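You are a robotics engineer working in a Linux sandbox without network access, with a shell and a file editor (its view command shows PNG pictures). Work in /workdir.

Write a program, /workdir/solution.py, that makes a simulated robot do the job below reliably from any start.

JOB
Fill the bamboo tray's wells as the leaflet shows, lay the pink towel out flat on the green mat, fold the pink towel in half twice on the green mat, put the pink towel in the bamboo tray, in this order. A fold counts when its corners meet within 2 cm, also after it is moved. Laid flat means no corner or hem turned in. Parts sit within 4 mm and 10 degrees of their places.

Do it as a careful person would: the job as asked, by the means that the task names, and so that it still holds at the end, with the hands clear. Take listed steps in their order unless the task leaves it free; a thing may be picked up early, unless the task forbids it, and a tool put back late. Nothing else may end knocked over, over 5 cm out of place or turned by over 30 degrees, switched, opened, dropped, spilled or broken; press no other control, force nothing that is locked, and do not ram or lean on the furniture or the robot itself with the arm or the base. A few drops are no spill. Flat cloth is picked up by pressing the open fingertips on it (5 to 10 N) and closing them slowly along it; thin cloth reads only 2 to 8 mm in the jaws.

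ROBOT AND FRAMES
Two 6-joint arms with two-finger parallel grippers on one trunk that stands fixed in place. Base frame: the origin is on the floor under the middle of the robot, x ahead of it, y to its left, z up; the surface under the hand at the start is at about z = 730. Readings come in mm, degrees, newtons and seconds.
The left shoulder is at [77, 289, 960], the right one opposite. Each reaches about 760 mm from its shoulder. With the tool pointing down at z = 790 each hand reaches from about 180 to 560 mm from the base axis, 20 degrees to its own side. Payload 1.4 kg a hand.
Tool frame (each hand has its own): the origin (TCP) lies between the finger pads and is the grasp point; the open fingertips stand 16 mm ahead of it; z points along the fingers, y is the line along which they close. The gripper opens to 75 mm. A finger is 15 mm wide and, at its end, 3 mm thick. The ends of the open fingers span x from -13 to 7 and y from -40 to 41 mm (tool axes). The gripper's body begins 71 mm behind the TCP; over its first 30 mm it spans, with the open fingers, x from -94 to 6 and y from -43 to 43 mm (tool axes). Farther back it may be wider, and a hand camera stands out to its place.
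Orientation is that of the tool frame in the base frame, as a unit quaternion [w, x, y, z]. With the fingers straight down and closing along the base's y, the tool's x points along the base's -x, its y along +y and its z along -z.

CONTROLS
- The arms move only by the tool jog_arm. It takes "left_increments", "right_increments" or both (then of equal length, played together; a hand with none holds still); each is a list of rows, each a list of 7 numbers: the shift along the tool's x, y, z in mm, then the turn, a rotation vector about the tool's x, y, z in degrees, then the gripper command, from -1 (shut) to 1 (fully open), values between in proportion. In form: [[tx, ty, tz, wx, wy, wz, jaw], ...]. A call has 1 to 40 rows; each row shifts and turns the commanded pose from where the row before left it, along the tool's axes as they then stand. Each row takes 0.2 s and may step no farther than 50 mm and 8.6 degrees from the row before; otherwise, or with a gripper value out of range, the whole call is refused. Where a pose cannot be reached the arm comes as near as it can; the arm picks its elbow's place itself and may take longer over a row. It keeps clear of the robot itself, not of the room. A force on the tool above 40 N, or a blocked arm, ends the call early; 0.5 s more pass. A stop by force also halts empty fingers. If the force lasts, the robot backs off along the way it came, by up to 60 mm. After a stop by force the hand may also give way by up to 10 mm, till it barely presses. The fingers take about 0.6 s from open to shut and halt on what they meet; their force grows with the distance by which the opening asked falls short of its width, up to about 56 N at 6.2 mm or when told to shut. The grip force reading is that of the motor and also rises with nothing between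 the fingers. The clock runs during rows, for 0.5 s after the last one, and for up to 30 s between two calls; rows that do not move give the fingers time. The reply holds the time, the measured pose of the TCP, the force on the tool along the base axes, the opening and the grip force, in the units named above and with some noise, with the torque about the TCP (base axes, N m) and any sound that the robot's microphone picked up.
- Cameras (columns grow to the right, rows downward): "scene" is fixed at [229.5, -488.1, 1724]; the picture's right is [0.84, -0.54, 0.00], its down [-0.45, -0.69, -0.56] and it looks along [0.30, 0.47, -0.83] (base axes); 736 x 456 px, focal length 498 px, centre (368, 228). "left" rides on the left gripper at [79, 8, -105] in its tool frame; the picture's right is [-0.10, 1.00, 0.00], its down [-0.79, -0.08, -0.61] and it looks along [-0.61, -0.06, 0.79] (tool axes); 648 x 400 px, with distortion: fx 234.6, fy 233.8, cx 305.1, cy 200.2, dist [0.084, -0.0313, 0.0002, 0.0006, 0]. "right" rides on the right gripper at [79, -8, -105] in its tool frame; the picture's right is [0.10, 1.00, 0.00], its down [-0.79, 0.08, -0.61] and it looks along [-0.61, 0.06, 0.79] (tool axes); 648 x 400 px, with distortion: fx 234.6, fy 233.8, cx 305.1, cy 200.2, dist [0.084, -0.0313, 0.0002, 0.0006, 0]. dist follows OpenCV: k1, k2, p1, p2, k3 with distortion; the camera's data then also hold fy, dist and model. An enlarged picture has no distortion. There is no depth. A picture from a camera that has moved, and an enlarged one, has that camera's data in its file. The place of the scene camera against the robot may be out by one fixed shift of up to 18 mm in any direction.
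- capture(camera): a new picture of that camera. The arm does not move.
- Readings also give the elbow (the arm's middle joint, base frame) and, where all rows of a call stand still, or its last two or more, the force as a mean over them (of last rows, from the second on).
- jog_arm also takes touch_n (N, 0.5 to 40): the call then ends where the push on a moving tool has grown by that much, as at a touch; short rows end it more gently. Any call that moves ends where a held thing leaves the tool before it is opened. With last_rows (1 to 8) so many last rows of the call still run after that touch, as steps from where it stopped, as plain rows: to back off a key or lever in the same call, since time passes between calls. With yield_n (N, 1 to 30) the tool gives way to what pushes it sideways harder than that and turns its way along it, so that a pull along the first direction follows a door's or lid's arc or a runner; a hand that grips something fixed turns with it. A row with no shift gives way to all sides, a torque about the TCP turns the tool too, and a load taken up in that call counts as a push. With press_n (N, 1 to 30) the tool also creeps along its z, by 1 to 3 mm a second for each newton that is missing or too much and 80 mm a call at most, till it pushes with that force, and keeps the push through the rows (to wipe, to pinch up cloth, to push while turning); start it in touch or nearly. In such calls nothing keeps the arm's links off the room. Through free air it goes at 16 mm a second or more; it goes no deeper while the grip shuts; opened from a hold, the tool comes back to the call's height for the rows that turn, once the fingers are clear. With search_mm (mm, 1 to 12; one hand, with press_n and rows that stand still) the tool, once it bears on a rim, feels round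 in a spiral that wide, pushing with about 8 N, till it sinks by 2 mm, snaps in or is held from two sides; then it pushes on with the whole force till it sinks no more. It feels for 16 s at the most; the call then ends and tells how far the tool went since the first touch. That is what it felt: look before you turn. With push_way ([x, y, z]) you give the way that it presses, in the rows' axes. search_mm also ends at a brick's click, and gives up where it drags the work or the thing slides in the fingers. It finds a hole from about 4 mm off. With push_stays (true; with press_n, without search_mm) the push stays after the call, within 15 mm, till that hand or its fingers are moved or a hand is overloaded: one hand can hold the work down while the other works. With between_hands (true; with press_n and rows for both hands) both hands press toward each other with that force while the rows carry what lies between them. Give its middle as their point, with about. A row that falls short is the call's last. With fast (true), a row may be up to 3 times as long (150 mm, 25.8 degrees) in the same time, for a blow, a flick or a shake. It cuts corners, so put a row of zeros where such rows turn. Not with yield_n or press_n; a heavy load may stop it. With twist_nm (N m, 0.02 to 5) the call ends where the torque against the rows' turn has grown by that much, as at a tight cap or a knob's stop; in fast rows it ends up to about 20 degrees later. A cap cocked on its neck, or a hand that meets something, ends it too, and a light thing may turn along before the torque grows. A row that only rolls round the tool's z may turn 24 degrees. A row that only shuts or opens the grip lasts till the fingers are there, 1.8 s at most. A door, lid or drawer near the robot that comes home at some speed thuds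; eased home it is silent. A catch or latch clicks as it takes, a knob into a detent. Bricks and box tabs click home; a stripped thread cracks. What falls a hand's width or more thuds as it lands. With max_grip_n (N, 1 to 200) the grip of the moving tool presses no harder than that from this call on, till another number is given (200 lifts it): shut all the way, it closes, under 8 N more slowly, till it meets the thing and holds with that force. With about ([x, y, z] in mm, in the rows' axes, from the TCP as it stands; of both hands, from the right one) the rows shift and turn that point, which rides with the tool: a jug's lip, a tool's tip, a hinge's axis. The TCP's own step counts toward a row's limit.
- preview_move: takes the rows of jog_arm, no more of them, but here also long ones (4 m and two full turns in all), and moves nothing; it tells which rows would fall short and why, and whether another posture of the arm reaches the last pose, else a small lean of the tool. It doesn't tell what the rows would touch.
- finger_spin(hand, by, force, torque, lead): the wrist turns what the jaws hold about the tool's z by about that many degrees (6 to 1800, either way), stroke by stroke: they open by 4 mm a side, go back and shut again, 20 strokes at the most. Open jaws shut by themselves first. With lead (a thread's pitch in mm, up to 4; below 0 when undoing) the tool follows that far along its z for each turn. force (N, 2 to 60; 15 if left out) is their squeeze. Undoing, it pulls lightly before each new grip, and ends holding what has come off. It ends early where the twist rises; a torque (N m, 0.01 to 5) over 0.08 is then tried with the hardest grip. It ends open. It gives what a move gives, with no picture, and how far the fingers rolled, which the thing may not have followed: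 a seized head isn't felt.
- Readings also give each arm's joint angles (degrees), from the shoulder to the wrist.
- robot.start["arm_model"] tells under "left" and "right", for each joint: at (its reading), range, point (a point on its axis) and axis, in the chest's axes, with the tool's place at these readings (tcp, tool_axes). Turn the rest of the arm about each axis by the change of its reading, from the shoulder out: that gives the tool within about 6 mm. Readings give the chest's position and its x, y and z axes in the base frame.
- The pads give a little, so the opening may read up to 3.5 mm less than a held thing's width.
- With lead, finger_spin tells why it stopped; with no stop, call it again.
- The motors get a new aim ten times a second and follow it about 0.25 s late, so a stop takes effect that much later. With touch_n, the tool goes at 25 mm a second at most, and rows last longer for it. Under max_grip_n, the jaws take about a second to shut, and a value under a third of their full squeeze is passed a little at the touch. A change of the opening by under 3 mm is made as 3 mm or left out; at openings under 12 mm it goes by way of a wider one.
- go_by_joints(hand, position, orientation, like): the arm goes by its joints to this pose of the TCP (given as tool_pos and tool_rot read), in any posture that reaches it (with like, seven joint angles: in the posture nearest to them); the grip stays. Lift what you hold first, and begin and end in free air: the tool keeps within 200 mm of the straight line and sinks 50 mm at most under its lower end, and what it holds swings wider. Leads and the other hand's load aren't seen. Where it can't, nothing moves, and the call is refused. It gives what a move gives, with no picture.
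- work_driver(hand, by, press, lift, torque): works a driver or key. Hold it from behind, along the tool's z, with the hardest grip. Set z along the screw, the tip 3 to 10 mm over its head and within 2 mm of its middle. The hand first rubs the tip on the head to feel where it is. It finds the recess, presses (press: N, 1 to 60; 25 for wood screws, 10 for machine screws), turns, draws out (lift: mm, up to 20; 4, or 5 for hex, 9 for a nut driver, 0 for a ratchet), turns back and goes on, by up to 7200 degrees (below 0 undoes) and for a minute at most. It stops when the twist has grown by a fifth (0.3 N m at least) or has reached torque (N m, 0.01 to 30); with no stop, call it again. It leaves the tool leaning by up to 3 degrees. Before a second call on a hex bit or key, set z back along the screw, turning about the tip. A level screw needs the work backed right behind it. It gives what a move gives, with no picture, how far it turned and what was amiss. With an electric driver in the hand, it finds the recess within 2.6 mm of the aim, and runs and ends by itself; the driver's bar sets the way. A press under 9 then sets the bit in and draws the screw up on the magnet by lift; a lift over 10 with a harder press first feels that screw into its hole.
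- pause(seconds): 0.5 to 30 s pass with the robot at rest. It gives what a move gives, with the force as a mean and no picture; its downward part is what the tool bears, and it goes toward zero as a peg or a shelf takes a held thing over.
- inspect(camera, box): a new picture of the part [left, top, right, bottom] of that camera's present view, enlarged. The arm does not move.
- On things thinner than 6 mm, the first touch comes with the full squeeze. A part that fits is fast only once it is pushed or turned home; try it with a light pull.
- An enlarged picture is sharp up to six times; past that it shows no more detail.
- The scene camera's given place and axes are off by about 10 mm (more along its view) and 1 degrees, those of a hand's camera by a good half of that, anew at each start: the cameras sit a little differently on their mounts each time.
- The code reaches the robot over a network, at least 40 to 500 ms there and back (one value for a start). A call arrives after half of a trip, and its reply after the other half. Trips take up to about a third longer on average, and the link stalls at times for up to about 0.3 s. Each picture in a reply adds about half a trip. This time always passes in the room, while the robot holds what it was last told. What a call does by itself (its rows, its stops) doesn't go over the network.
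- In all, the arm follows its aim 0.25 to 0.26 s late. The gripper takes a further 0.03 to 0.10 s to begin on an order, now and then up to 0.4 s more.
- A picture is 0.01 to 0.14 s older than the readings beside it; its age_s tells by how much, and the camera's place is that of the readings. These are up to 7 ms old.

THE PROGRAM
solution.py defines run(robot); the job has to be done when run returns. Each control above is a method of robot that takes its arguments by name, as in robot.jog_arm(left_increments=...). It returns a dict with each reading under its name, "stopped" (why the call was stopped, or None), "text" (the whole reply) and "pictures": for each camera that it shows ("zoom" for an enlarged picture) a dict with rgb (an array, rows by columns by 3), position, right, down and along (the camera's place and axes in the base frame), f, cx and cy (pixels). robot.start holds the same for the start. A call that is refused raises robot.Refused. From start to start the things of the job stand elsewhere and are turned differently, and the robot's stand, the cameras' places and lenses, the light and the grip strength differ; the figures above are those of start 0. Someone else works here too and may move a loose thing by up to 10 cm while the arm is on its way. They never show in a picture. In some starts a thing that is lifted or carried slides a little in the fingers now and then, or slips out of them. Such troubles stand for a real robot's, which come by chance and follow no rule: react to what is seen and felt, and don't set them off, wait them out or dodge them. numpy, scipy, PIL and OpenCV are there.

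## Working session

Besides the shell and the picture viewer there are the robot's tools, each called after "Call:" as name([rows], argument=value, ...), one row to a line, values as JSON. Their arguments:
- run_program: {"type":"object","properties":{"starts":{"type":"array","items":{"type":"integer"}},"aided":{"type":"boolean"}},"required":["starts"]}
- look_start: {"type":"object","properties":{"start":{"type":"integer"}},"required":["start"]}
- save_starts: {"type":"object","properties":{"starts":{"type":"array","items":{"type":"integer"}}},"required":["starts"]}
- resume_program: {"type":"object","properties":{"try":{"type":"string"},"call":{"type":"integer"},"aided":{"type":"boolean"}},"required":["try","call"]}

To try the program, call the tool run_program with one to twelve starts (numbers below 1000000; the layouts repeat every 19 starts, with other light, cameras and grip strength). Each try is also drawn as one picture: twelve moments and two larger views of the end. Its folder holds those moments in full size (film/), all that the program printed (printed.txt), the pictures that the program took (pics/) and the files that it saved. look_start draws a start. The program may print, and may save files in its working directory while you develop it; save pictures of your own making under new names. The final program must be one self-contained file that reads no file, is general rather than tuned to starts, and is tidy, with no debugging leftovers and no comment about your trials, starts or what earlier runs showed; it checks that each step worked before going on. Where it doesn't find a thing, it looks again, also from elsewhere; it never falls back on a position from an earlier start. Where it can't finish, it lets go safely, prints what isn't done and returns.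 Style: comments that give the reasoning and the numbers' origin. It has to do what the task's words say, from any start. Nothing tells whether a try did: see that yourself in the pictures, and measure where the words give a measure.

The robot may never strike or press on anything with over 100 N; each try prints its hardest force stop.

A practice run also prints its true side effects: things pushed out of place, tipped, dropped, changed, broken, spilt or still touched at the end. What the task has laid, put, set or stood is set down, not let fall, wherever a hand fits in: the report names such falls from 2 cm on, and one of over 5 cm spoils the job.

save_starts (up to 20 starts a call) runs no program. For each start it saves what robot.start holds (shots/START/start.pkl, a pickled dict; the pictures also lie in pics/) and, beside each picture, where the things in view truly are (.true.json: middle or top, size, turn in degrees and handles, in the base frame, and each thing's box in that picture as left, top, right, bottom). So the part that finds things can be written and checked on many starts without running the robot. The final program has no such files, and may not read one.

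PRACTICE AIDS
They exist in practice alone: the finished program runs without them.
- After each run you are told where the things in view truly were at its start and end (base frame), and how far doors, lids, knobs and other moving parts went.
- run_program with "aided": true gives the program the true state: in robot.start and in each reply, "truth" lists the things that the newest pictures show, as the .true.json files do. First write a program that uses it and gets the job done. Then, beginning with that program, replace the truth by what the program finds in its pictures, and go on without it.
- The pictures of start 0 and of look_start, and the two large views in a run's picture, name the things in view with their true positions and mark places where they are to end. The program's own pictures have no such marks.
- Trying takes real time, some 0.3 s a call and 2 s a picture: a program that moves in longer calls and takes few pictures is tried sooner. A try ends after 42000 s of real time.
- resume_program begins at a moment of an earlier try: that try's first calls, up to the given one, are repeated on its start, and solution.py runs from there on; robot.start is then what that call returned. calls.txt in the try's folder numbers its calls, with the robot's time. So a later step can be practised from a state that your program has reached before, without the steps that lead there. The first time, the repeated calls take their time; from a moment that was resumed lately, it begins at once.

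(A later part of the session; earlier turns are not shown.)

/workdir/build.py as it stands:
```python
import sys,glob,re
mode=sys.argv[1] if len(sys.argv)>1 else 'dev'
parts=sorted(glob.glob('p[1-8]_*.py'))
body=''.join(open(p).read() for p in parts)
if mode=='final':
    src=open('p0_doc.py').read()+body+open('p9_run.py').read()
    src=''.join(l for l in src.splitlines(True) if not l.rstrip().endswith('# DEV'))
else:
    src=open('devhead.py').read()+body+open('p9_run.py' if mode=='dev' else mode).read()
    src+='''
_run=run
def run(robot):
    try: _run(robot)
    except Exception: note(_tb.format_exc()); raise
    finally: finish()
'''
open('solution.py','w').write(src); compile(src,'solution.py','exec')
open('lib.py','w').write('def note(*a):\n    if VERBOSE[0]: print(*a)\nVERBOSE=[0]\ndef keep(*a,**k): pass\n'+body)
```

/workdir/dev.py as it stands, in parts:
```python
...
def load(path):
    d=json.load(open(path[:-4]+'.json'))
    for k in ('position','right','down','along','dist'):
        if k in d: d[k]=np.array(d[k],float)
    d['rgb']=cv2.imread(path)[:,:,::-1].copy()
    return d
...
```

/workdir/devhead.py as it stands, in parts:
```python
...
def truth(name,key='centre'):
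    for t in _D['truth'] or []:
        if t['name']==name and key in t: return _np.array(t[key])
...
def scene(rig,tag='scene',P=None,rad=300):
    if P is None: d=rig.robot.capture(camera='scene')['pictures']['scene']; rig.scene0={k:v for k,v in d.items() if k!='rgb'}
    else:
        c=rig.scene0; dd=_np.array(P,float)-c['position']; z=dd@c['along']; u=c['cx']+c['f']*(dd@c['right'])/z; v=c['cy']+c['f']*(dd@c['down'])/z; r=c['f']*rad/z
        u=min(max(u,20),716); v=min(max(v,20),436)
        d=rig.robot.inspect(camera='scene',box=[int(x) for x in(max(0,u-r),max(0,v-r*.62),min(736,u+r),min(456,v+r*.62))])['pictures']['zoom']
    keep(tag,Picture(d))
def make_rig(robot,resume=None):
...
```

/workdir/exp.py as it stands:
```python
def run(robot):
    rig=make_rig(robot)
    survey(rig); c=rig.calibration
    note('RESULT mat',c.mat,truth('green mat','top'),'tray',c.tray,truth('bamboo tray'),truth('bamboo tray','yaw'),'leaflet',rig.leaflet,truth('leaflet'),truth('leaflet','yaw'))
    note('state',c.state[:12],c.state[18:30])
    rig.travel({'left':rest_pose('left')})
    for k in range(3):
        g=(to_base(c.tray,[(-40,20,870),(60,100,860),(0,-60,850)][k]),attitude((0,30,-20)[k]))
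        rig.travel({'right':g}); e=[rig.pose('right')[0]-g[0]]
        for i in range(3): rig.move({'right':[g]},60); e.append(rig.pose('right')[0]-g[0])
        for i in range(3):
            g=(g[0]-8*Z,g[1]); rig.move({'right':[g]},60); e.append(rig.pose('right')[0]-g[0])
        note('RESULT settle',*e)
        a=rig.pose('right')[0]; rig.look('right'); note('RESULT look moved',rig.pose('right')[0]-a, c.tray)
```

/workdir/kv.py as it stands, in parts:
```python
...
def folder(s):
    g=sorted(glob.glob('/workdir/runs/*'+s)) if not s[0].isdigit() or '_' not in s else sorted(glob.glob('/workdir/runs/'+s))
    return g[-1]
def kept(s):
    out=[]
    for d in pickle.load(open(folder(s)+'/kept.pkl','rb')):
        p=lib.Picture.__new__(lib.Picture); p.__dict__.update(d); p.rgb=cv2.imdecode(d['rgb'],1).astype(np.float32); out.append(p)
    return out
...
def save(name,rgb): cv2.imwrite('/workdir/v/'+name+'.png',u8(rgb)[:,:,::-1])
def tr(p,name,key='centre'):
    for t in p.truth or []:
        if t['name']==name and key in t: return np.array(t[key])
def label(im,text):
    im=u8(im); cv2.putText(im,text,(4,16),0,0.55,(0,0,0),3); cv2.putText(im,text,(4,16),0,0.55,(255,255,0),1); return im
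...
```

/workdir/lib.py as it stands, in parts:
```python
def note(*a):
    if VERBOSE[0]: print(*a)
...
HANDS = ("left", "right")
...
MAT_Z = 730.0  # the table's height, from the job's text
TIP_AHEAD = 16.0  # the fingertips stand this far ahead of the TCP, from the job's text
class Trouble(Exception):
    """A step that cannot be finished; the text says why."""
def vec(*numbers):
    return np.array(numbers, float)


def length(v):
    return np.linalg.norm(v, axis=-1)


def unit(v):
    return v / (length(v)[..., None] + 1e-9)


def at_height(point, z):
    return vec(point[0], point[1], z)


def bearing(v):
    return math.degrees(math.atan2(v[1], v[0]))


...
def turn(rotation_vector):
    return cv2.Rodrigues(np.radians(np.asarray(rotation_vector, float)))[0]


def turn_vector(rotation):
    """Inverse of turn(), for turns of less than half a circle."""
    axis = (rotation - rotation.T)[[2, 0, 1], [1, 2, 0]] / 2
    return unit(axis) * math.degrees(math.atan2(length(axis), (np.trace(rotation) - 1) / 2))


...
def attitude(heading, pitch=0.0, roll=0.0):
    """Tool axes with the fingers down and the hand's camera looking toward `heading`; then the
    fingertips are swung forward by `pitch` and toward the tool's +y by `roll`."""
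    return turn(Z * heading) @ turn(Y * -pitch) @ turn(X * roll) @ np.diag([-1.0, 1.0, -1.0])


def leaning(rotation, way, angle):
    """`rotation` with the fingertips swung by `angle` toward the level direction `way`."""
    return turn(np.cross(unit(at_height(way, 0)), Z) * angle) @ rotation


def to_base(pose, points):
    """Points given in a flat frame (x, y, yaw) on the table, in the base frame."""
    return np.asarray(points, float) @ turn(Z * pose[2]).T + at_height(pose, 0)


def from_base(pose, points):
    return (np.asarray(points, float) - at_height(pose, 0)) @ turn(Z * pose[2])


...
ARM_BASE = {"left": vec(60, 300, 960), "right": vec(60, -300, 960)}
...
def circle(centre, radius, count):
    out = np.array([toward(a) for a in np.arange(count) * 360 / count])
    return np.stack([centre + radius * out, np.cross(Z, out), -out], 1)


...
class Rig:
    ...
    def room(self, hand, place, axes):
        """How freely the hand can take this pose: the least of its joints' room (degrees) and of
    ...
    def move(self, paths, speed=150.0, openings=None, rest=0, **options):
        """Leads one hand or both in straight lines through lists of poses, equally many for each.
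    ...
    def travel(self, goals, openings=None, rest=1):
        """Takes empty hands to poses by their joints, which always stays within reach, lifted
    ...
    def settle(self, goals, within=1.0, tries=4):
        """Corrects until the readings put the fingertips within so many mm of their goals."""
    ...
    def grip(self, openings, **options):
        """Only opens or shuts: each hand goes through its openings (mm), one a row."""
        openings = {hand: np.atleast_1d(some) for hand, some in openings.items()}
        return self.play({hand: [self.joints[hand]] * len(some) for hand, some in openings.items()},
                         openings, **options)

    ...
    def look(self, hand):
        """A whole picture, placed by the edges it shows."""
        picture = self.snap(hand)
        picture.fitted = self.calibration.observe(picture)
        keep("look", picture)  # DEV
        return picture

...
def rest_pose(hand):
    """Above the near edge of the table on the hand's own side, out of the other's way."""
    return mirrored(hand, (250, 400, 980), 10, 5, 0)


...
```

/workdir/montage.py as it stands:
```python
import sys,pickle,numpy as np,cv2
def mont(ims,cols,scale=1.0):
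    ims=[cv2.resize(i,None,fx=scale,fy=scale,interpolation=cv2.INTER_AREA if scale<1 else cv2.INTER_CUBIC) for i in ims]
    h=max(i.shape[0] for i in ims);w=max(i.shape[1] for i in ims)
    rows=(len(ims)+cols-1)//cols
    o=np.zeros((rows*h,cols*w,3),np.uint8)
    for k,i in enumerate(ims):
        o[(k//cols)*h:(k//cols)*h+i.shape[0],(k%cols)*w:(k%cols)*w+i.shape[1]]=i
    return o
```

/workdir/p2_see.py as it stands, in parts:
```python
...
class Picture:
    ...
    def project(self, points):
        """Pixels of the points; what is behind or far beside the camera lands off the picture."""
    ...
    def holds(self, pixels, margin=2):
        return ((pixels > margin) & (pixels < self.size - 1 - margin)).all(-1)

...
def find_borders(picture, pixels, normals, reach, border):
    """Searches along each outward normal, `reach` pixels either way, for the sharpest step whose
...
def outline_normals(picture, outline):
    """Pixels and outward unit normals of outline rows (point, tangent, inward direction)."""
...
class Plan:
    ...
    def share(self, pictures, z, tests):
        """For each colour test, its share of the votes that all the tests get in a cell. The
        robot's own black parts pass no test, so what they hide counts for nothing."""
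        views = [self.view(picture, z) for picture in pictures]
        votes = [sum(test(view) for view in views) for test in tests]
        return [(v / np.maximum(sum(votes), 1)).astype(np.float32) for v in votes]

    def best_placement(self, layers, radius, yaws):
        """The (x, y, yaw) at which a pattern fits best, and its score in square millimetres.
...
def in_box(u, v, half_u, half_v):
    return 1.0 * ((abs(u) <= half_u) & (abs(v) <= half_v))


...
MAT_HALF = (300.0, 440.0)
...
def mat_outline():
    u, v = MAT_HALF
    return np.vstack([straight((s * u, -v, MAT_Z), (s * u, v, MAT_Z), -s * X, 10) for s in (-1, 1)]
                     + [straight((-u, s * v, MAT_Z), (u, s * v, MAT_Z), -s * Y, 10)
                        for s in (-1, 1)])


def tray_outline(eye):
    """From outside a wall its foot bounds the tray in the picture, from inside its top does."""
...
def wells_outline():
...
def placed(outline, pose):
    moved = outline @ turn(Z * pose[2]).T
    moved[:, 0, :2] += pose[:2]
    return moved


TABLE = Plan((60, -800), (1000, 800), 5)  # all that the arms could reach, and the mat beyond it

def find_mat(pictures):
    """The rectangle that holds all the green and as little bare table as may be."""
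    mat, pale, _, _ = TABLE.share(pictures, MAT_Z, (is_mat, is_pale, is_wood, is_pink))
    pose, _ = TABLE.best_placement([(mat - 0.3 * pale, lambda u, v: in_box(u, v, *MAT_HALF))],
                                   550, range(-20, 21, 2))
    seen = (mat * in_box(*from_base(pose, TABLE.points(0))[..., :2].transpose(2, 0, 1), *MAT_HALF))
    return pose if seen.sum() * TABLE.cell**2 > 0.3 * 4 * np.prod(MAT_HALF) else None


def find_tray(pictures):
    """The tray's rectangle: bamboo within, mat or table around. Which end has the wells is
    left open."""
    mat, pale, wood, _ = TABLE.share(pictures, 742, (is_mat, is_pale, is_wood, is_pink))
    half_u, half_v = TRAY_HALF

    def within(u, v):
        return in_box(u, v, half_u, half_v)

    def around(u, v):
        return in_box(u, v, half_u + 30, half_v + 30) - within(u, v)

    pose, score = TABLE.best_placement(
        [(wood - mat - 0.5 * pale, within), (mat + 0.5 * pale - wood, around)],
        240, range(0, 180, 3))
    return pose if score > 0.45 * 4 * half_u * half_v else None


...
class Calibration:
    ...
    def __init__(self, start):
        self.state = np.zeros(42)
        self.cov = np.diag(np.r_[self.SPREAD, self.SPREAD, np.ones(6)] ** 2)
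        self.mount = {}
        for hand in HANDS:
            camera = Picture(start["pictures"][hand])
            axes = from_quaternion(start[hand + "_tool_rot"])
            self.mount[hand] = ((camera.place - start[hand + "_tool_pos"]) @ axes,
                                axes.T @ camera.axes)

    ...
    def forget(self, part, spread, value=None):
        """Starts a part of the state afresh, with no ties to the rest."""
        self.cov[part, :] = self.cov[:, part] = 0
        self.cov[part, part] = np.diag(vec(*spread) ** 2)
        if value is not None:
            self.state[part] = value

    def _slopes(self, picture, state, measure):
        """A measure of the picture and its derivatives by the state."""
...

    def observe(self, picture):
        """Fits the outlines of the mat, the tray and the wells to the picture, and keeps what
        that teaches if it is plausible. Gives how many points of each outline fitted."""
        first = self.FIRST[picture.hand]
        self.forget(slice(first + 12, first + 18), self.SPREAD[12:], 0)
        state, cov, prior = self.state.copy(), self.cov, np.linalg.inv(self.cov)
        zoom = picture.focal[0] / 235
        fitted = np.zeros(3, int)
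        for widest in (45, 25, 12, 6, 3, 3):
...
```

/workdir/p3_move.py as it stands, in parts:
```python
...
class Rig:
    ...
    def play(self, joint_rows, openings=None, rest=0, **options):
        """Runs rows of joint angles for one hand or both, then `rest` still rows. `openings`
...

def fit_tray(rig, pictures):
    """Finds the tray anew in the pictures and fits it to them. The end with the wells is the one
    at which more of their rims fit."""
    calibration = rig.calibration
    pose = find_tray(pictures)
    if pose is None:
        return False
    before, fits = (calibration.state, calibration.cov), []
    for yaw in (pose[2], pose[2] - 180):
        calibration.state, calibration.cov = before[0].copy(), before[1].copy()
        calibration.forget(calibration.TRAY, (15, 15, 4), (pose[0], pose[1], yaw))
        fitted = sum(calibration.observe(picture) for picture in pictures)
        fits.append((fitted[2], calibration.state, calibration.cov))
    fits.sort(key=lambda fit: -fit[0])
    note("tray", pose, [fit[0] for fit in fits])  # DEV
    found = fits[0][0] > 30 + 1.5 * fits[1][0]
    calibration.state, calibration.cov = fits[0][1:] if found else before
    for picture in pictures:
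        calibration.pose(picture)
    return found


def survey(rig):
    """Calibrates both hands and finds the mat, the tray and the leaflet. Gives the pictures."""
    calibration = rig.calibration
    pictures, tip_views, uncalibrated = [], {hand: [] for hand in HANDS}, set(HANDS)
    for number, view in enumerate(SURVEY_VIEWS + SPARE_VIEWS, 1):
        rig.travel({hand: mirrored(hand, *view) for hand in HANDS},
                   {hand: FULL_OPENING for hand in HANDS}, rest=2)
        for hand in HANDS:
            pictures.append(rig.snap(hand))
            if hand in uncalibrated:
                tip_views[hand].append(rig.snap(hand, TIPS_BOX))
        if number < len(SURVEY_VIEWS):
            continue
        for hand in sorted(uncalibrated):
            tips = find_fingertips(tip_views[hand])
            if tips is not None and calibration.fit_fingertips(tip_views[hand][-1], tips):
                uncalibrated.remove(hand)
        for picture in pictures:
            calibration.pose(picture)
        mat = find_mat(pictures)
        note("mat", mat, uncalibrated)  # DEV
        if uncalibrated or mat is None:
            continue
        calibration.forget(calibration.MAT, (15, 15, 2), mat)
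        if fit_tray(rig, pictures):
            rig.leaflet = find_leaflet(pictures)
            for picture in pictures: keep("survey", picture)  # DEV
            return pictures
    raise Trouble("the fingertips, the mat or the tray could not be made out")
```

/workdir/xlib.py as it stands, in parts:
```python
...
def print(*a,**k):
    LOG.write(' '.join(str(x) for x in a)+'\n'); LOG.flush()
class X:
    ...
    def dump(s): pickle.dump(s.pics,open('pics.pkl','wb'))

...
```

View /workdir/v/a.png

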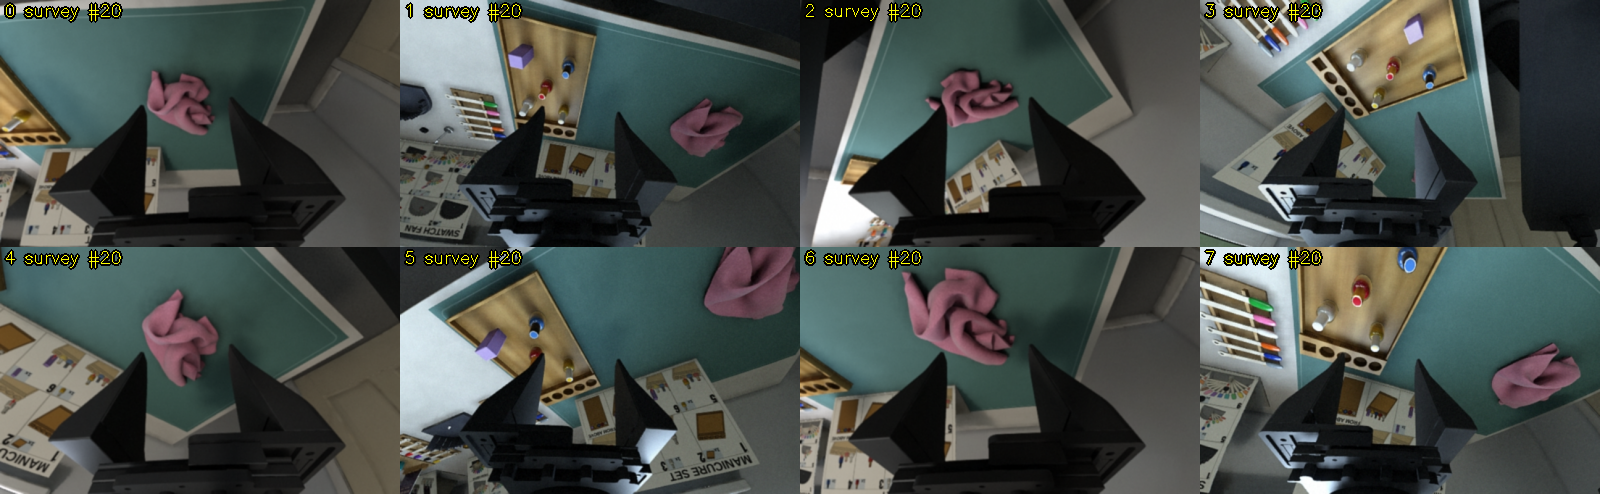

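View /workdir/v/b.png

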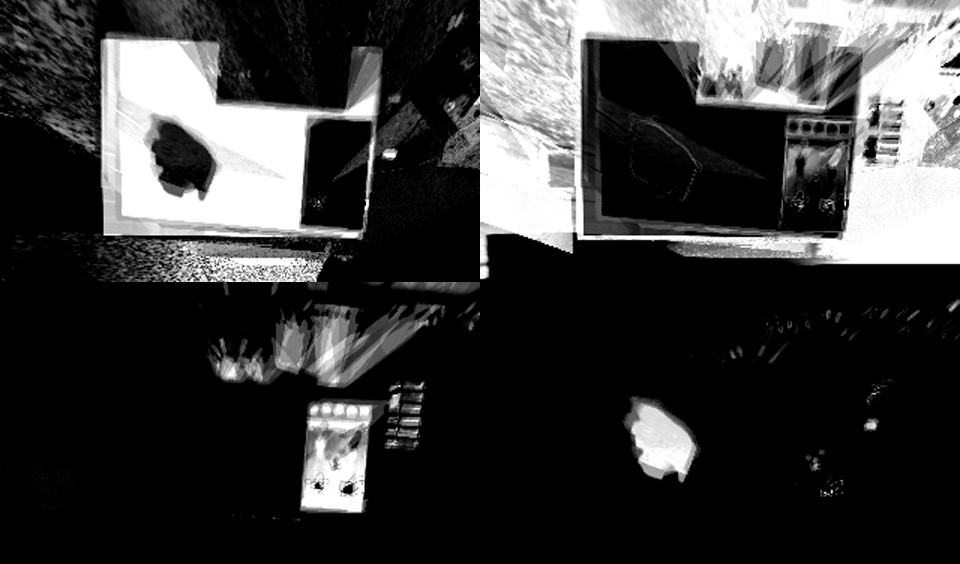

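```bash
cd /workdir; python - <<'EOF'
s=open('p2_see.py').read()
a=s.index('def find_mat(pictures):'); b=s.index('def find_tray(pictures):')
s=s[:a]+'''def largest_part(mask):
    labels, count = ndimage.label(mask)
    return labels == 1 + np.bincount(labels[mask] - 1).argmax() if count else mask


def find_mat(pictures):
    """The rectangle that holds the one large patch of green and has bare table just outside.
    Dark floor is grainy and may pass for green here and there, so specks are opened away."""
    mat, pale, _, _ = TABLE.share(pictures, MAT_Z, (is_mat, is_pale, is_wood, is_pink))
    green = largest_part(ndimage.binary_opening(mat > 0.6, np.ones((5, 5)))).astype(np.float32)
    half_u, half_v = MAT_HALF

    def within(u, v):
        return in_box(u, v, half_u, half_v)

    def around(u, v):
        return in_box(u, v, half_u + 15, half_v + 15) - within(u, v)

    def edge(u, v):
        return within(u, v) - in_box(u, v, half_u - 15, half_v - 15)

    pose, _ = TABLE.best_placement([(green, within), (pale, around), (mat, edge)],
                                   550, range(-20, 21, 2))
    return pose if green.sum() * TABLE.cell**2 > 0.3 * 4 * half_u * half_v else None


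'''+s[b:]
open('p2_see.py','w').write(s)
EOF
python build.py exp.py
cat > t8.py <<'EOF'
from kv import *
import time
for s in (1,6,8,22,24,28):
    K=[p for p in kept(f'007_start{s}') if p.tag=='survey']
    c=lib.Calibration.__new__(lib.Calibration)
    st=pickle.load(open(folder(f'007_start{s}')+'/states.pkl','rb'))
    c.__dict__.update(st[5]['cal'])
    for p in K: c.pose(p)
    t=time.time(); print(s,lib.find_mat(K),tr(K[0],'green mat','top'),time.time()-t)
EOF
python t8.py
```

```text
1 [480. 175.   0.] [460. 165. 730.] 0.4190542697906494
6 [615. -35.   0.] [610. -35. 730.] 0.4321279525756836
8 [530. 115.   6.] [560. 115. 730.] 0.41026854515075684
22 [560. -45.  -2.] [560. -35. 730.] 0.4118983745574951
24 [530. -25.   2.] [560. -35. 730.] 0.42734408378601074
28 [545. 195. -20.] [510.  15. 730.] 0.404238224029541
```

```bash
cd /workdir; cat >> t8.py <<'EOF'
from lib import *
mat, pale, _, _ = TABLE.share(K, MAT_Z, (is_mat, is_pale, is_wood, is_pink))
green = largest_part(ndimage.binary_opening(mat > 0.6, np.ones((5, 5)))).astype(np.float32)
save('b',mont([np.dstack([s[::-1,::-1]*255]*3).astype('uint8') for s in (mat,pale,green)],2,1.5))
EOF
python t8.py >/dev/null
```

```text
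(no output)
```

View /workdir/v/b.png

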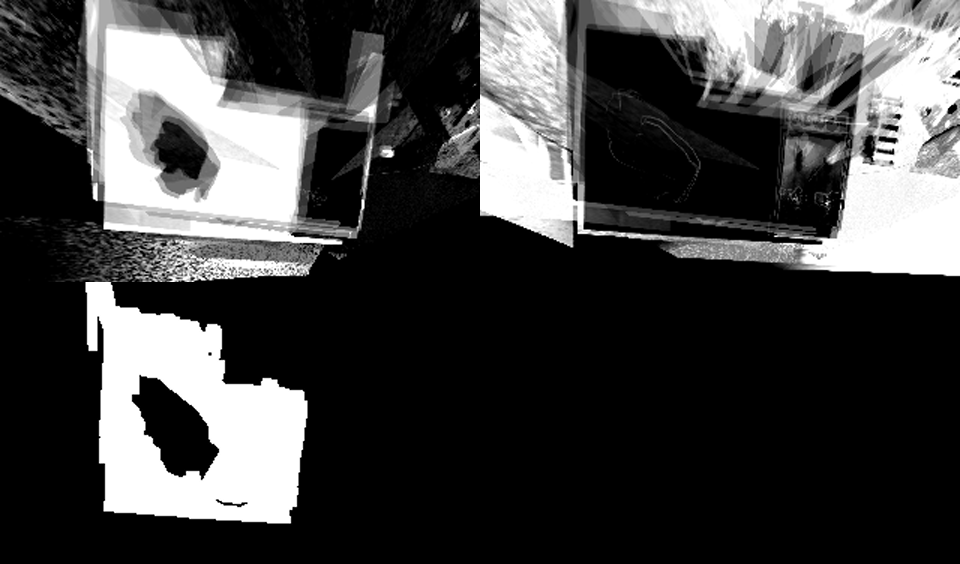

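```bash
cd /workdir; python - <<'EOF'
s=open('p2_see.py').read()
a=s.index('def find_mat(pictures):'); b=s.index('def find_tray(pictures):')
s=s[:a]+'''def find_mat(pictures, yaws):
    """The rectangle that holds all the green and has bare table just outside. Dark floor is
    grainy and may pass for green here and there, so specks are opened away."""
    mat, pale, _, _ = TABLE.share(pictures, MAT_Z, (is_mat, is_pale, is_wood, is_pink))
    green = ndimage.binary_opening(mat > 0.6, np.ones((3, 3))).astype(np.float32)
    half_u, half_v = MAT_HALF

    def within(u, v):
        return in_box(u, v, half_u, half_v)

    def around(u, v):
        return in_box(u, v, half_u + 20, half_v + 20) - within(u, v)

    def edge(u, v):
        return within(u, v) - in_box(u, v, half_u - 20, half_v - 20)

    return TABLE.best_placement([(green, within), (pale, around), (mat, edge)], 550, yaws)[0]


'''+s[b:]
open('p2_see.py','w').write(s)
s=open('p3_move.py').read()
a=s.index('def fit_tray(rig, pictures):'); b=s.index('def survey(rig):')
s=s[:a]+'''def fit_best(calibration, part, spread, guesses, pictures, outline):
    """Fits the pictures from each guess of the mat's or the tray's pose. Gives, best first, how
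    many points of that outline fitted and the calibration that goes with it."""
    before, fits = (calibration.state, calibration.cov), []
    for guess in guesses:
        calibration.state, calibration.cov = before[0].copy(), before[1].copy()
        calibration.forget(part, spread, guess)
        fitted = sum(calibration.observe(picture) for picture in pictures)
        fits.append((fitted[outline], calibration.state, calibration.cov))
    calibration.state, calibration.cov = before
    note("fits", guesses, [int(fit[0]) for fit in fits])  # DEV
    return sorted(fits, key=lambda fit: -fit[0])


def adopt(calibration, fit, pictures):
    calibration.state, calibration.cov = fit[1:]
    for picture in pictures:
        calibration.pose(picture)


def fit_mat(rig, pictures):
    """Finds the mat and fits it to the pictures. Uncalibrated views disagree by centimetres, so
    besides the best placement the best one square to the robot is tried, for either hand's views."""
    guesses = [find_mat(pictures, range(-20, 21, 2)), find_mat(pictures, [0])]
    guesses += [find_mat([p for p in pictures if p.hand == hand], [0]) for hand in HANDS]
    guesses = [guess for k, guess in enumerate(guesses)
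               if all(length((guess - other) * (1, 1, 6)) > 30 for other in guesses[:k])]
    best = fit_best(rig.calibration, Calibration.MAT, (25, 25, 3), guesses, pictures, 0)[0]
    found = best[0] > 35 * len(pictures)  # a true fit has 60 points a picture or more
    if found:
        adopt(rig.calibration, best, pictures)
    return found


def fit_tray(rig, pictures):
    """Finds the tray anew and fits it to the pictures. The end with the wells is the one at which
    clearly more of their rims fit."""
    pose = find_tray(pictures)
    if pose is None:
        return False
    best, other = fit_best(rig.calibration, Calibration.TRAY, (15, 15, 4),
                           [pose, pose - 180 * Z], pictures, 2)
    found = best[0] > 30 + 1.5 * other[0]
    if found:
        adopt(rig.calibration, best, pictures)
    return found


'''+s[b:]
a=s.index('        mat = find_mat(pictures)'); b=s.index('            rig.leaflet = find_leaflet')
s=s[:a]+'''        if not uncalibrated and fit_mat(rig, pictures) and fit_tray(rig, pictures):
'''+s[b:]
open('p3_move.py','w').write(s)
s=open('p2_see.py').read()
s=s.replace('''        self.state = np.zeros(42)
''','''        self.state = np.zeros(42)
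        self.state[self.TRAY] = (-5000, 0, 0)  # out of all pictures until it is found
''')
open('p2_see.py','w').write(s)
EOF
python build.py exp.py
cat > t8.py <<'EOF'
from kv import *
import time
class R: pass
lib.note=lambda *a: print(*a) if a[0]=='fits' else None
np.set_printoptions(suppress=True,precision=1,linewidth=200)
for s in (1,6,8,22,24,28):
    K=[p for p in kept(f'007_start{s}') if p.tag=='survey']
    c=lib.Calibration.__new__(lib.Calibration)
    st=pickle.load(open(folder(f'007_start{s}')+'/states.pkl','rb'))
    c.__dict__.update(st[5]['cal']); c.state[39]=-5000
    for p in K: c.pose(p)
    r=R(); r.calibration=c
    t=time.time(); print(s,lib.fit_mat(r,K),lib.fit_tray(r,K),c.mat,tr(K[0],'green mat','top'),c.tray,tr(K[0],'bamboo tray'),time.time()-t)
EOF
python t8.py
```

```text
fits [array([480., 175.,   0.])] [559]
fits [array([ 360., -145.,   90.]), array([ 360., -145.,  -90.])] [11, 668]
1 True True [307.4 170.6  -0.2] [460. 165. 730.] [ 348.8 -149.8  -90.4] [ 350. -155.  743.] 2.4745442867279053
fits [array([615., -35.,   0.])] [1130]
fits [array([ 505., -350.,   90.]), array([ 505., -350.,  -90.])] [12, 313]
6 True True [612.2 -32.1   0.5] [610. -35. 730.] [ 504.8 -353.2  -89.5] [ 500. -355.  743.] 2.5135507583618164
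fits [array([530., 115.,   6.]), array([555., 115.,   0.])] [1042, 1042]
fits [array([ 495., -105.,  162.]), array([ 495., -105.,  -18.])] [540, 25]
8 True True [563.3 118.1  -0.1] [560. 115. 730.] [ 497.3 -108.   161.1] [ 494. -111.  743.] 2.7728583812713623
fits [array([565., -40.,   0.])] [991]
fits [array([ 455., -355.,   90.]), array([ 455., -355.,  -90.])] [8, 392]
22 True True [559.9 -36.9   0.1] [560. -35. 730.] [ 451.1 -357.3  -90. ] [ 450. -355.  743.] 2.278536796569824
fits [array([545., -25.,   0.])] [986]
fits [array([ 510., -295.,    0.]), array([ 510., -295., -180.])] [45, 453]
24 True True [563.5 -37.9  -0.5] [560. -35. 730.] [ 509.5 -298.8 -175.8] [ 508. -296.  743.] 2.256441354751587
fits [array([540., 195., -20.]), array([525., 225.,   0.]), array([525.,  10.,   0.]), array([590.,  60.,   0.])] [207, 368, 527, 702]
fits [array([ 405., -300.,   90.]), array([ 405., -300.,  -90.])] [9, 108]
28 True True [513.9   4.1  -2.5] [510.  15. 730.] [ 392.8 -307.   -92.8] [ 400. -305.  743.] 3.407378911972046
```

```bash
cd /workdir; python - <<'EOF'
s=open('p2_see.py').read()
a=s.index('    def observe(self, picture):')
s=s[:a]+'''    def _edges(self, picture, state, widest):
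        """The outline points found in the picture within `widest` pixels of where the state puts
        them: which outline each is on, how far off it is, how far it was sought, and its slopes."""
        self.pose(picture, state)
        outlines = [mat_outline(), tray_outline(from_base(state[self.TRAY], picture.place)),
                    wells_outline()]
        kinds = np.repeat(range(3), [len(o) for o in outlines])

        def rows(s):
            return np.vstack([placed(o, s[part]) for o, part
                              in zip(outlines, (self.MAT, self.TRAY, self.TRAY))])

        now = rows(state)
        pixels, normals = outline_normals(picture, now)
        _, slopes = self._slopes(picture, state,
                                 lambda s: (picture.project(rows(s)[:, 0]) * normals).sum(1))
        spread = np.sqrt(((slopes @ self.cov) * slopes).sum(1))
        # Never more than 60 mm away, or the leaflet's foot would pass for the mat's far edge.
        limit = abs(((picture.project(now[:, 0] + 60 * now[:, 2]) - pixels) * normals).sum(1))
        reach = np.clip(np.minimum(3.5 * spread, limit), 3, widest)
        # The wells look alike, so they wait until the search cannot stray to the next one.
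        usable = picture.holds(pixels, 4) & ((kinds < 2) | (widest <= 6))
        found, shift = np.zeros(len(kinds), bool), np.zeros(len(kinds))
        for kind, border in enumerate((mat_border, tray_border, well_border)):
            some = usable & (kinds == kind)
            if some.any():
                found[some], shift[some] = find_borders(picture, pixels[some], normals[some],
                                                        reach[some], border)
        return kinds[found], shift[found], reach[found], slopes[found]

    def observe(self, *pictures):
        """Fits the outlines of the mat, the tray and the wells to whole pictures, and keeps what
        that teaches if it is plausible. Gives how many points of each outline fitted. One picture
        is fitted finely; several at once are for a start from afar, and share one play."""
        for first in {self.FIRST[picture.hand] for picture in pictures}:
            self.forget(slice(first + 12, first + 18), self.SPREAD[12:], 0)
        state, prior = self.state.copy(), np.linalg.inv(self.cov)
        single = len(pictures) == 1
        # Neighbouring points err together, hence 1.5 pixels a point though each is good to 0.2.
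        noise, fit = (1.5, 1.0) if single else (5.0, 2.0)
        for widest in (45, 25, 12, 6, 3, 3) if single else (45, 45, 30, 20, 12, 6, 4):
            kinds, shift, reach, slopes = map(np.concatenate, zip(
                *[self._edges(picture, state, widest) for picture in pictures]))
            step, scale = np.zeros(len(state)), np.maximum(reach / 6, 0.6 * fit)
            for softer in (4, 2, 1, 1):  # points far off (shadows, things in front) count little
                weight = 1 / (1 + ((shift - slopes @ step) / (softer * scale)) ** 2) / noise**2
                cov = np.linalg.inv(prior + slopes.T @ (slopes * weight[:, None]))
                step = cov @ (slopes.T @ (weight * shift) - prior @ (state - self.state))
            state += step
        fitted = np.bincount(kinds[abs(shift - slopes @ step) < fit], minlength=3)
        change = state - self.state
        note("observe", len(pictures), fitted, len(kinds), round(change @ prior @ change, 1))  # DEV
        if change @ prior @ change < (60 if single else 120) and fitted.sum() >= 0.7 * len(kinds):
            self.state, self.cov = state, (cov + cov.T) / 2
        else:
            fitted[:] = 0
        for picture in pictures:
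            self.pose(picture)
        return fitted
'''
open('p2_see.py','w').write(s)
s=open('p3_move.py').read()
s=s.replace('''        fitted = sum(calibration.observe(picture) for picture in pictures)
        fits''','''        fitted = calibration.observe(*pictures)
        fits''')
s=s.replace('''    calibration.state, calibration.cov = fit[1:]
    for picture in pictures:
        calibration.pose(picture)
''','''    calibration.state, calibration.cov = fit[1:]
    for picture in pictures:
        calibration.observe(picture)
''')
open('p3_move.py','w').write(s)
EOF
python build.py exp.py; python t8.py
```

```text
fits [array([480., 175.,   0.])] [751]
fits [array([ 355., -150.,   90.]), array([ 355., -150.,  -90.])] [24, 667]
1 True True [455.1 163.8  -0.1] [460. 165. 730.] [ 344.9 -155.8  -90.1] [ 350. -155.  743.] 3.39970326423645
fits [array([615., -35.,   0.])] [1134]
fits [array([ 505., -355.,   90.]), array([ 505., -355.,  -90.])] [20, 329]
6 True True [610.3 -32.    0.4] [610. -35. 730.] [ 502.6 -352.8  -89.5] [ 500. -355.  743.] 3.642336368560791
fits [array([530., 115.,   6.]), array([555., 115.,   0.])] [1048, 1046]
fits [array([ 495., -105.,  162.]), array([ 495., -105.,  -18.])] [544, 90]
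8 True True [561.5 114.7  -0.3] [560. 115. 730.] [ 494.8 -111.   160.9] [ 494. -111.  743.] 4.016974925994873
fits [array([565., -40.,   0.])] [988]
fits [array([ 450., -355.,   90.]), array([ 450., -355.,  -90.])] [11, 499]
22 True True [557.7 -37.9  -0.1] [560. -35. 730.] [ 447.9 -357.8  -90.1] [ 450. -355.  743.] 3.765406370162964
fits [array([545., -25.,   0.])] [980]
fits [array([ 510., -295.,    0.]), array([ 510., -295., -180.])] [89, 462]
24 True True [562.6 -37.3  -0.4] [560. -35. 730.] [ 509.1 -298.3 -175.7] [ 508. -296.  743.] 3.776822090148926
fits [array([540., 195., -20.]), array([525., 225.,   0.]), array([525.,  10.,   0.]), array([590.,  60.,   0.])] [469, 523, 864, 863]
fits [array([ 385., -310.,   90.]), array([ 385., -310.,  -90.])] [19, 283]
28 True True [495.7   5.3  -0.5] [510.  15. 730.] [ 383.6 -313.2  -90.2] [ 400. -305.  743.] 5.365116119384766
```

```bash
cd /workdir
cat > t9.py <<'EOF'
import json,glob,numpy as np,cv2,lib
from kv import save,mont,label
L={}
ims=[]
for s in range(19):
    T={}
    for k in (s,s+19):
      for f in glob.glob(f'shots/{k}/pics/*.true.json'):
        d=json.load(open(f)); d=d if isinstance(d,list) else d.get('things',d)
        for t in d:
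            T.setdefault(t['name'],{}).update(t)
    L[s]=T
    if s==0: print(T['pink towel'])
    im=np.full((300,400,3),255,np.uint8)
    px=lambda P:np.int32([( (700-p[1])/3.3,(950-p[0])/3.3) for p in P])
    m=T['green mat']['top']; cv2.fillPoly(im,[px([(m[0]+a*300,m[1]+b*440) for a,b in((1,1),(1,-1),(-1,-1),(-1,1))])],(120,180,160))
    t=T['bamboo tray']; pose=(*t['centre'][:2],t['yaw']); cv2.fillPoly(im,[px(lib.to_base(pose,[(a*100,b*165,0) for a,b in((1,1),(1,-1),(-1,-1),(-1,1))]))],(200,160,80))
    cv2.fillPoly(im,[px(lib.to_base(pose,[(a*100,136+b*29,0) for a,b in((1,1),(1,-1),(-1,-1),(-1,1))]))],(120,90,40))
    t=T['leaflet']; pose=(*t['centre'][:2],t['yaw']+90); cv2.polylines(im,[px(lib.to_base(pose,[(-75,-210,0),(-75,210,0),(60,210,0),(60,-210,0)]))],True,(0,0,0))
    for i,c in enumerate(T['pink towel'].get('own_corners',[])): cv2.putText(im,str(i),tuple(int(x) for x in px([c])[0]+(-4,4)),0,.45,(255,0,0),2)
    for b in ((60,300),(60,-300)):
        for r in (490,600): cv2.circle(im,tuple(int(x) for x in px([b])[0]),int(r/3.3),(0,0,255),1)
    ims.append(label(im,str(s)))
import pickle; pickle.dump(L,open('layouts.pkl','wb'))
save('a',mont(ims,5,0.9))
EOF
python t9.py
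```

```text
{'name': 'pink towel', 'centre': [453.0, 241.0, 753.0], 'corners': [[350.0, 171.0, 733.0], [558.0, 184.0, 749.0], [616.0, 284.0, 733.0], [413.0, 319.0, 733.0]], 'top_z': 801.0, 'own_corners': [[498.0, 336.0, 733.0], [398.0, 247.0, 733.0], [350.0, 171.0, 733.0], [616.0, 284.0, 733.0]], 'lies_open': 0.3, 'box': [286, 74, 427, 220]}Traceback (most recent call last):
  File "/workdir/t9.py", line 19, in <module>
    t=T['leaflet']; pose=(*t['centre'][:2],t['yaw']+90); cv2.polylines(im,[px(lib.to_base(pose,[(-75,-210,0),(-75,210,0),(60,210,0),(60,-210,0)]))],True,(0,0,0))
      ~^^^^^^^^^^^
KeyError: 'leaflet'
```

View /workdir/v/a.png

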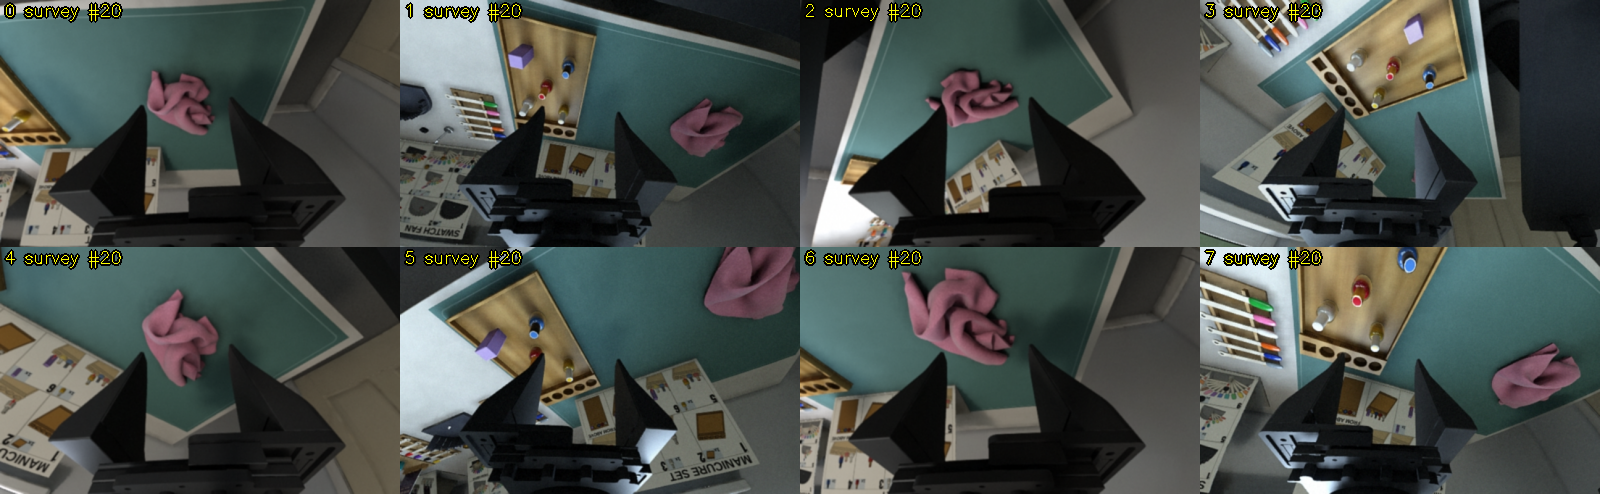

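```bash
cd /workdir; sed -i "s/    t=T\['leaflet'\]; pose/    t=T.get('leaflet',{'centre':[2000,0],'yaw':0}); pose/" t9.py; python t9.py >/dev/null && echo ok
```

```text
ok
```

View /workdir/v/a.png

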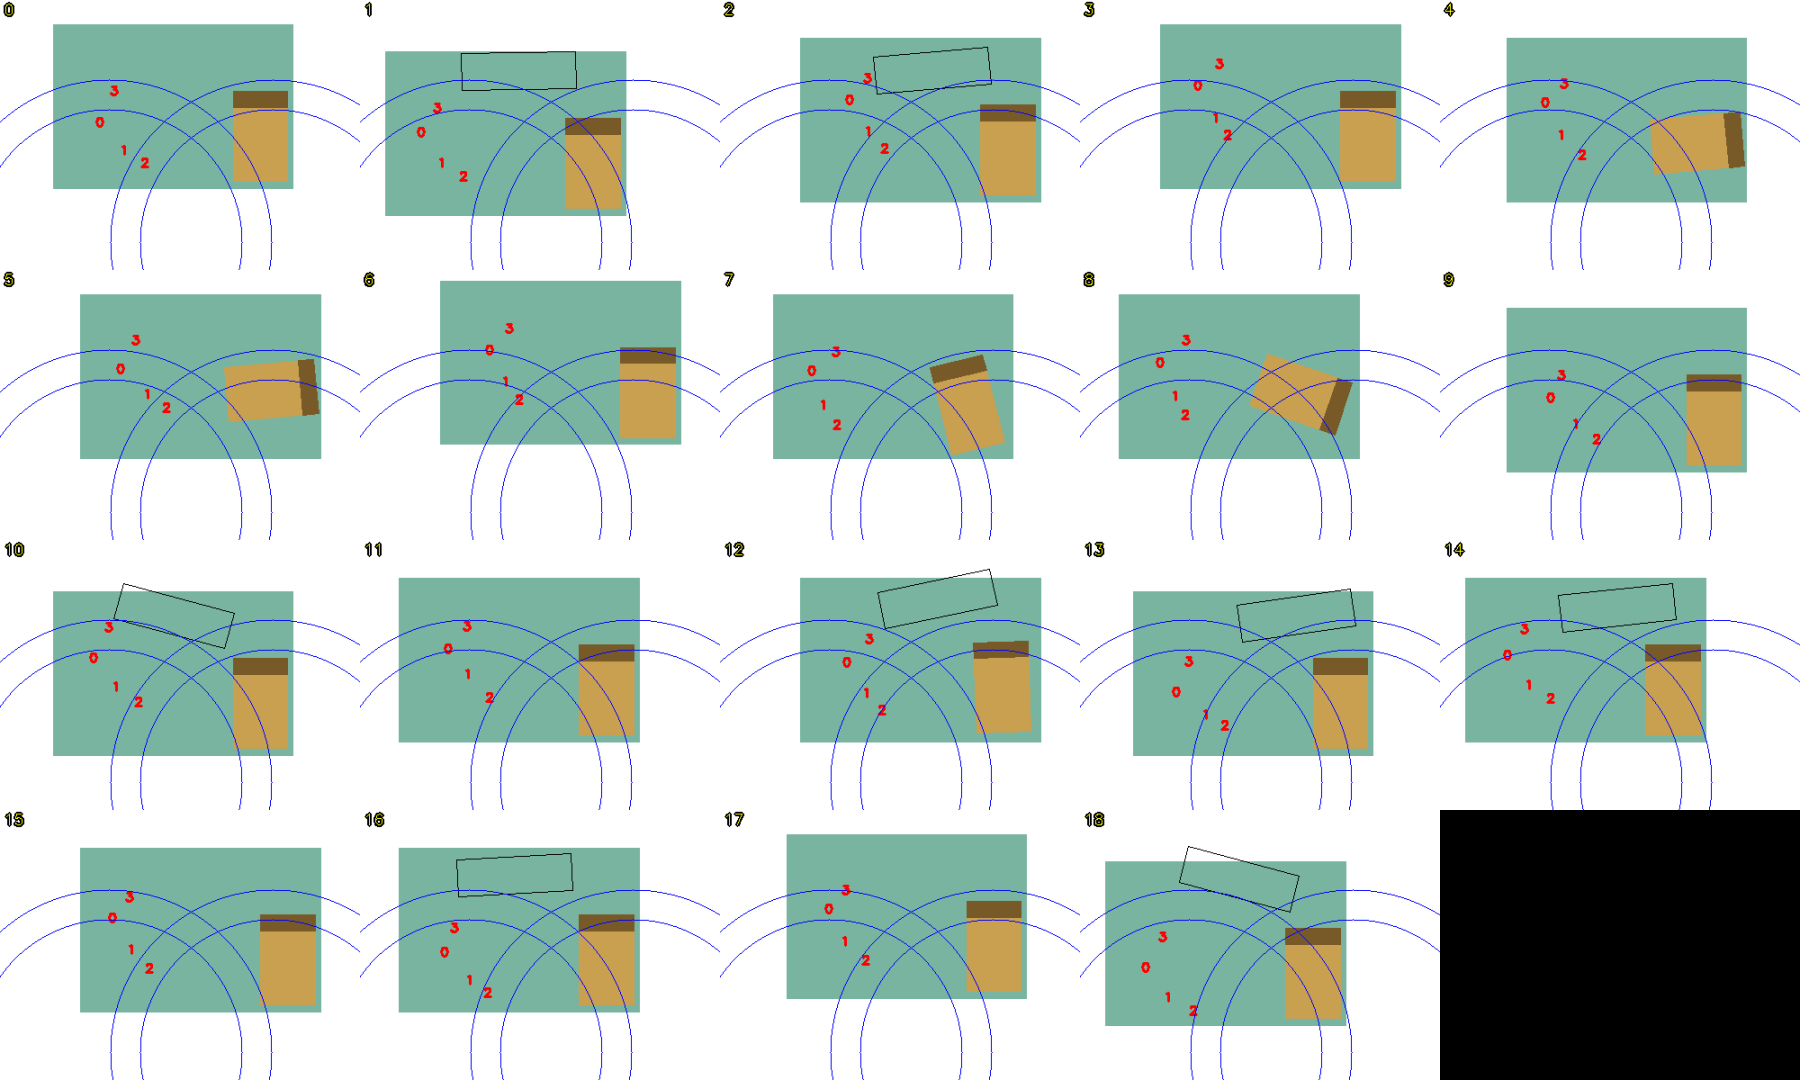

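```bash
cd /workdir; cat > p5_towel.py <<'EOF'


# ---------------------------------------------------------------------------------------------
# Handling cloth. Places here are those of the point between the fingertips.
# ---------------------------------------------------------------------------------------------

TIP = vec(-3, 0, TIP_AHEAD)  # the middle of the fingers' ends, in tool axes
LEANS = sorted(np.arange(-40, 76, 2.5), key=abs)


def tip_pose(point, axes):
    return point - axes @ TIP, axes


def tip_of(rig, hand):
    place, axes = rig.pose(hand)
    return place + axes @ TIP


def within_reach(rig, hand, point, axes):
    """The pose with the fingertips at the point, leaned away from the shoulder or toward it no
    more than the arm needs; None if no lean will do."""
    for angle in LEANS:
        pose = tip_pose(point, leaning(axes, point - ARM_BASE[hand], angle))
        if rig.room(hand, *pose) > 1:
            return pose
    return None


def carry(rig, paths, speed=150.0, **options):
    """Leads fingertips through (point, axes) waypoints. Cloth does not mind how the hand leans,
    so the axes give way wherever the arm could not follow otherwise."""
    keys = {hand: [(tip_of(rig, hand), rig.pose(hand)[1]), *path] for hand, path in paths.items()}
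    legs = np.max([[length(b[0] - a[0]) for a, b in zip(path, path[1:])]
                   for path in keys.values()], 0)
    poses = {hand: [] for hand in paths}
    for hand, path in keys.items():
        for (a, a_axes), (b, b_axes), leg in zip(path, path[1:], legs):
            for part in np.linspace(0, 1, 2 + int(leg / 50))[1:]:
                pose = within_reach(rig, hand, a + part * (b - a),
                                    a_axes @ turn(part * turn_vector(a_axes.T @ b_axes)))
                if pose is None:
                    raise Trouble(f"the towel's way is out of the {hand} arm's reach")
                poses[hand].append(pose)
    return rig.move(poses, speed, **options)


def plan_pinch(rig, hand, point, heading, leeway, pitch=0.0):
    """The tool axes nearest to this heading and pitch with which the hand can pinch at the point,
    and how far off they are. Both fingertips must bear alike, so the hand is never rolled."""
    options = [(abs(swing) * 0.6 + abs(tilt - pitch), swing, tilt)
               for swing in range(-int(leeway // 10) * 10, int(leeway) + 1, 10)
               for tilt in range(-30, 46, 5)]
    for cost, swing, tilt in sorted(options):
        axes = attitude(heading + swing, tilt)
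        if all(rig.room(hand, *tip_pose(at_height(point, MAT_Z + up), axes)) > 1 for up in (5, 70)):
            return axes, cost
    return None, math.inf


def pinch(rig, hand, point, axes, opening=50.0, press=6.0):
    """Presses the open fingertips on the cloth at the point and closes them along it. True if
    there is cloth in the jaws."""
    rig.travel({hand: tip_pose(at_height(point, MAT_Z + 90), axes)}, {hand: opening}, rest=0)
    above = tip_pose(at_height(point, MAT_Z + 22), axes)
    rig.move({hand: [above]}, 120)
    rig.settle({hand: above}, within=2.0, tries=1)
    rig.move({hand: [tip_pose(at_height(point, MAT_Z - 8), axes)]}, 25, touch_n=4.0)
    note("touch", tip_of(rig, hand) - at_height(point, MAT_Z))  # DEV
    down = [round(float(k), 3) for k in -axes[2]]
    rig.grip({hand: opening * vec(1, 0.75, 0.5, 0.25, 0)}, press_n=press, push_way=down)
    note("pinched", tip_of(rig, hand) - at_height(point, MAT_Z), rig.width[hand])  # DEV
    return rig.width[hand] > 1.5
EOF
cat > exp.py <<'EOF'
START=int(_os.getcwd().split('start')[-1].split('_')[0]) if 'start' in _os.getcwd() else -1
def corners(): return truth('pink towel','own_corners')
def tw(tag): note('TOWEL',tag,corners().round().astype(int).tolist(),truth('pink towel','lies_open'),'top',truth('pink towel','top_z'))
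def shot(rig,tag,P=None,rad=330):
    scene(rig,tag,corners().mean(0) if P is None else P,rad); tw(tag)
def run(robot):
    rig=make_rig(robot); note('cwd',_os.getcwd())
    survey(rig); c=rig.calibration
    off=at_height(c.mat,0)-at_height(truth('green mat','top'),0); note('gauge',off)
    rig.travel({'right':rest_pose('right')})
    C=corners()+off; mid=C.mean(0); p=C[2]+unit(at_height(mid-C[2],0))*18
    axes,cost=plan_pinch(rig,'left',p,bearing(C[2]-mid)+180,40,-10); note('plan',cost,axes)
    pinch(rig,'left',p,axes); shot(rig,'pinched')
    x0=c.mat[0]-300
    carry(rig,{'left':[(at_height(p,800),axes),(vec(x0+170,200,1000),attitude(0)),(vec(x0+170,60,1130),attitude(0))]},150,rest=3)
    shot(rig,'hang',vec(x0+170,60,930),450)
    carry(rig,{'left':[(vec(x0+170,-20,1130),attitude(0)),(vec(x0+150,80,1040),attitude(0)),(vec(x0+110,300,830),attitude(0)),(vec(x0+90,380,765),attitude(0))]},150,rest=2)
    shot(rig,'kite')
    g=within_reach(rig,'right',vec(x0+60,60,950),attitude(60,10)); rig.travel({'right':g},rest=2); rig.look('right')
EOF
python build.py exp.py
```

```text
(no output)
```

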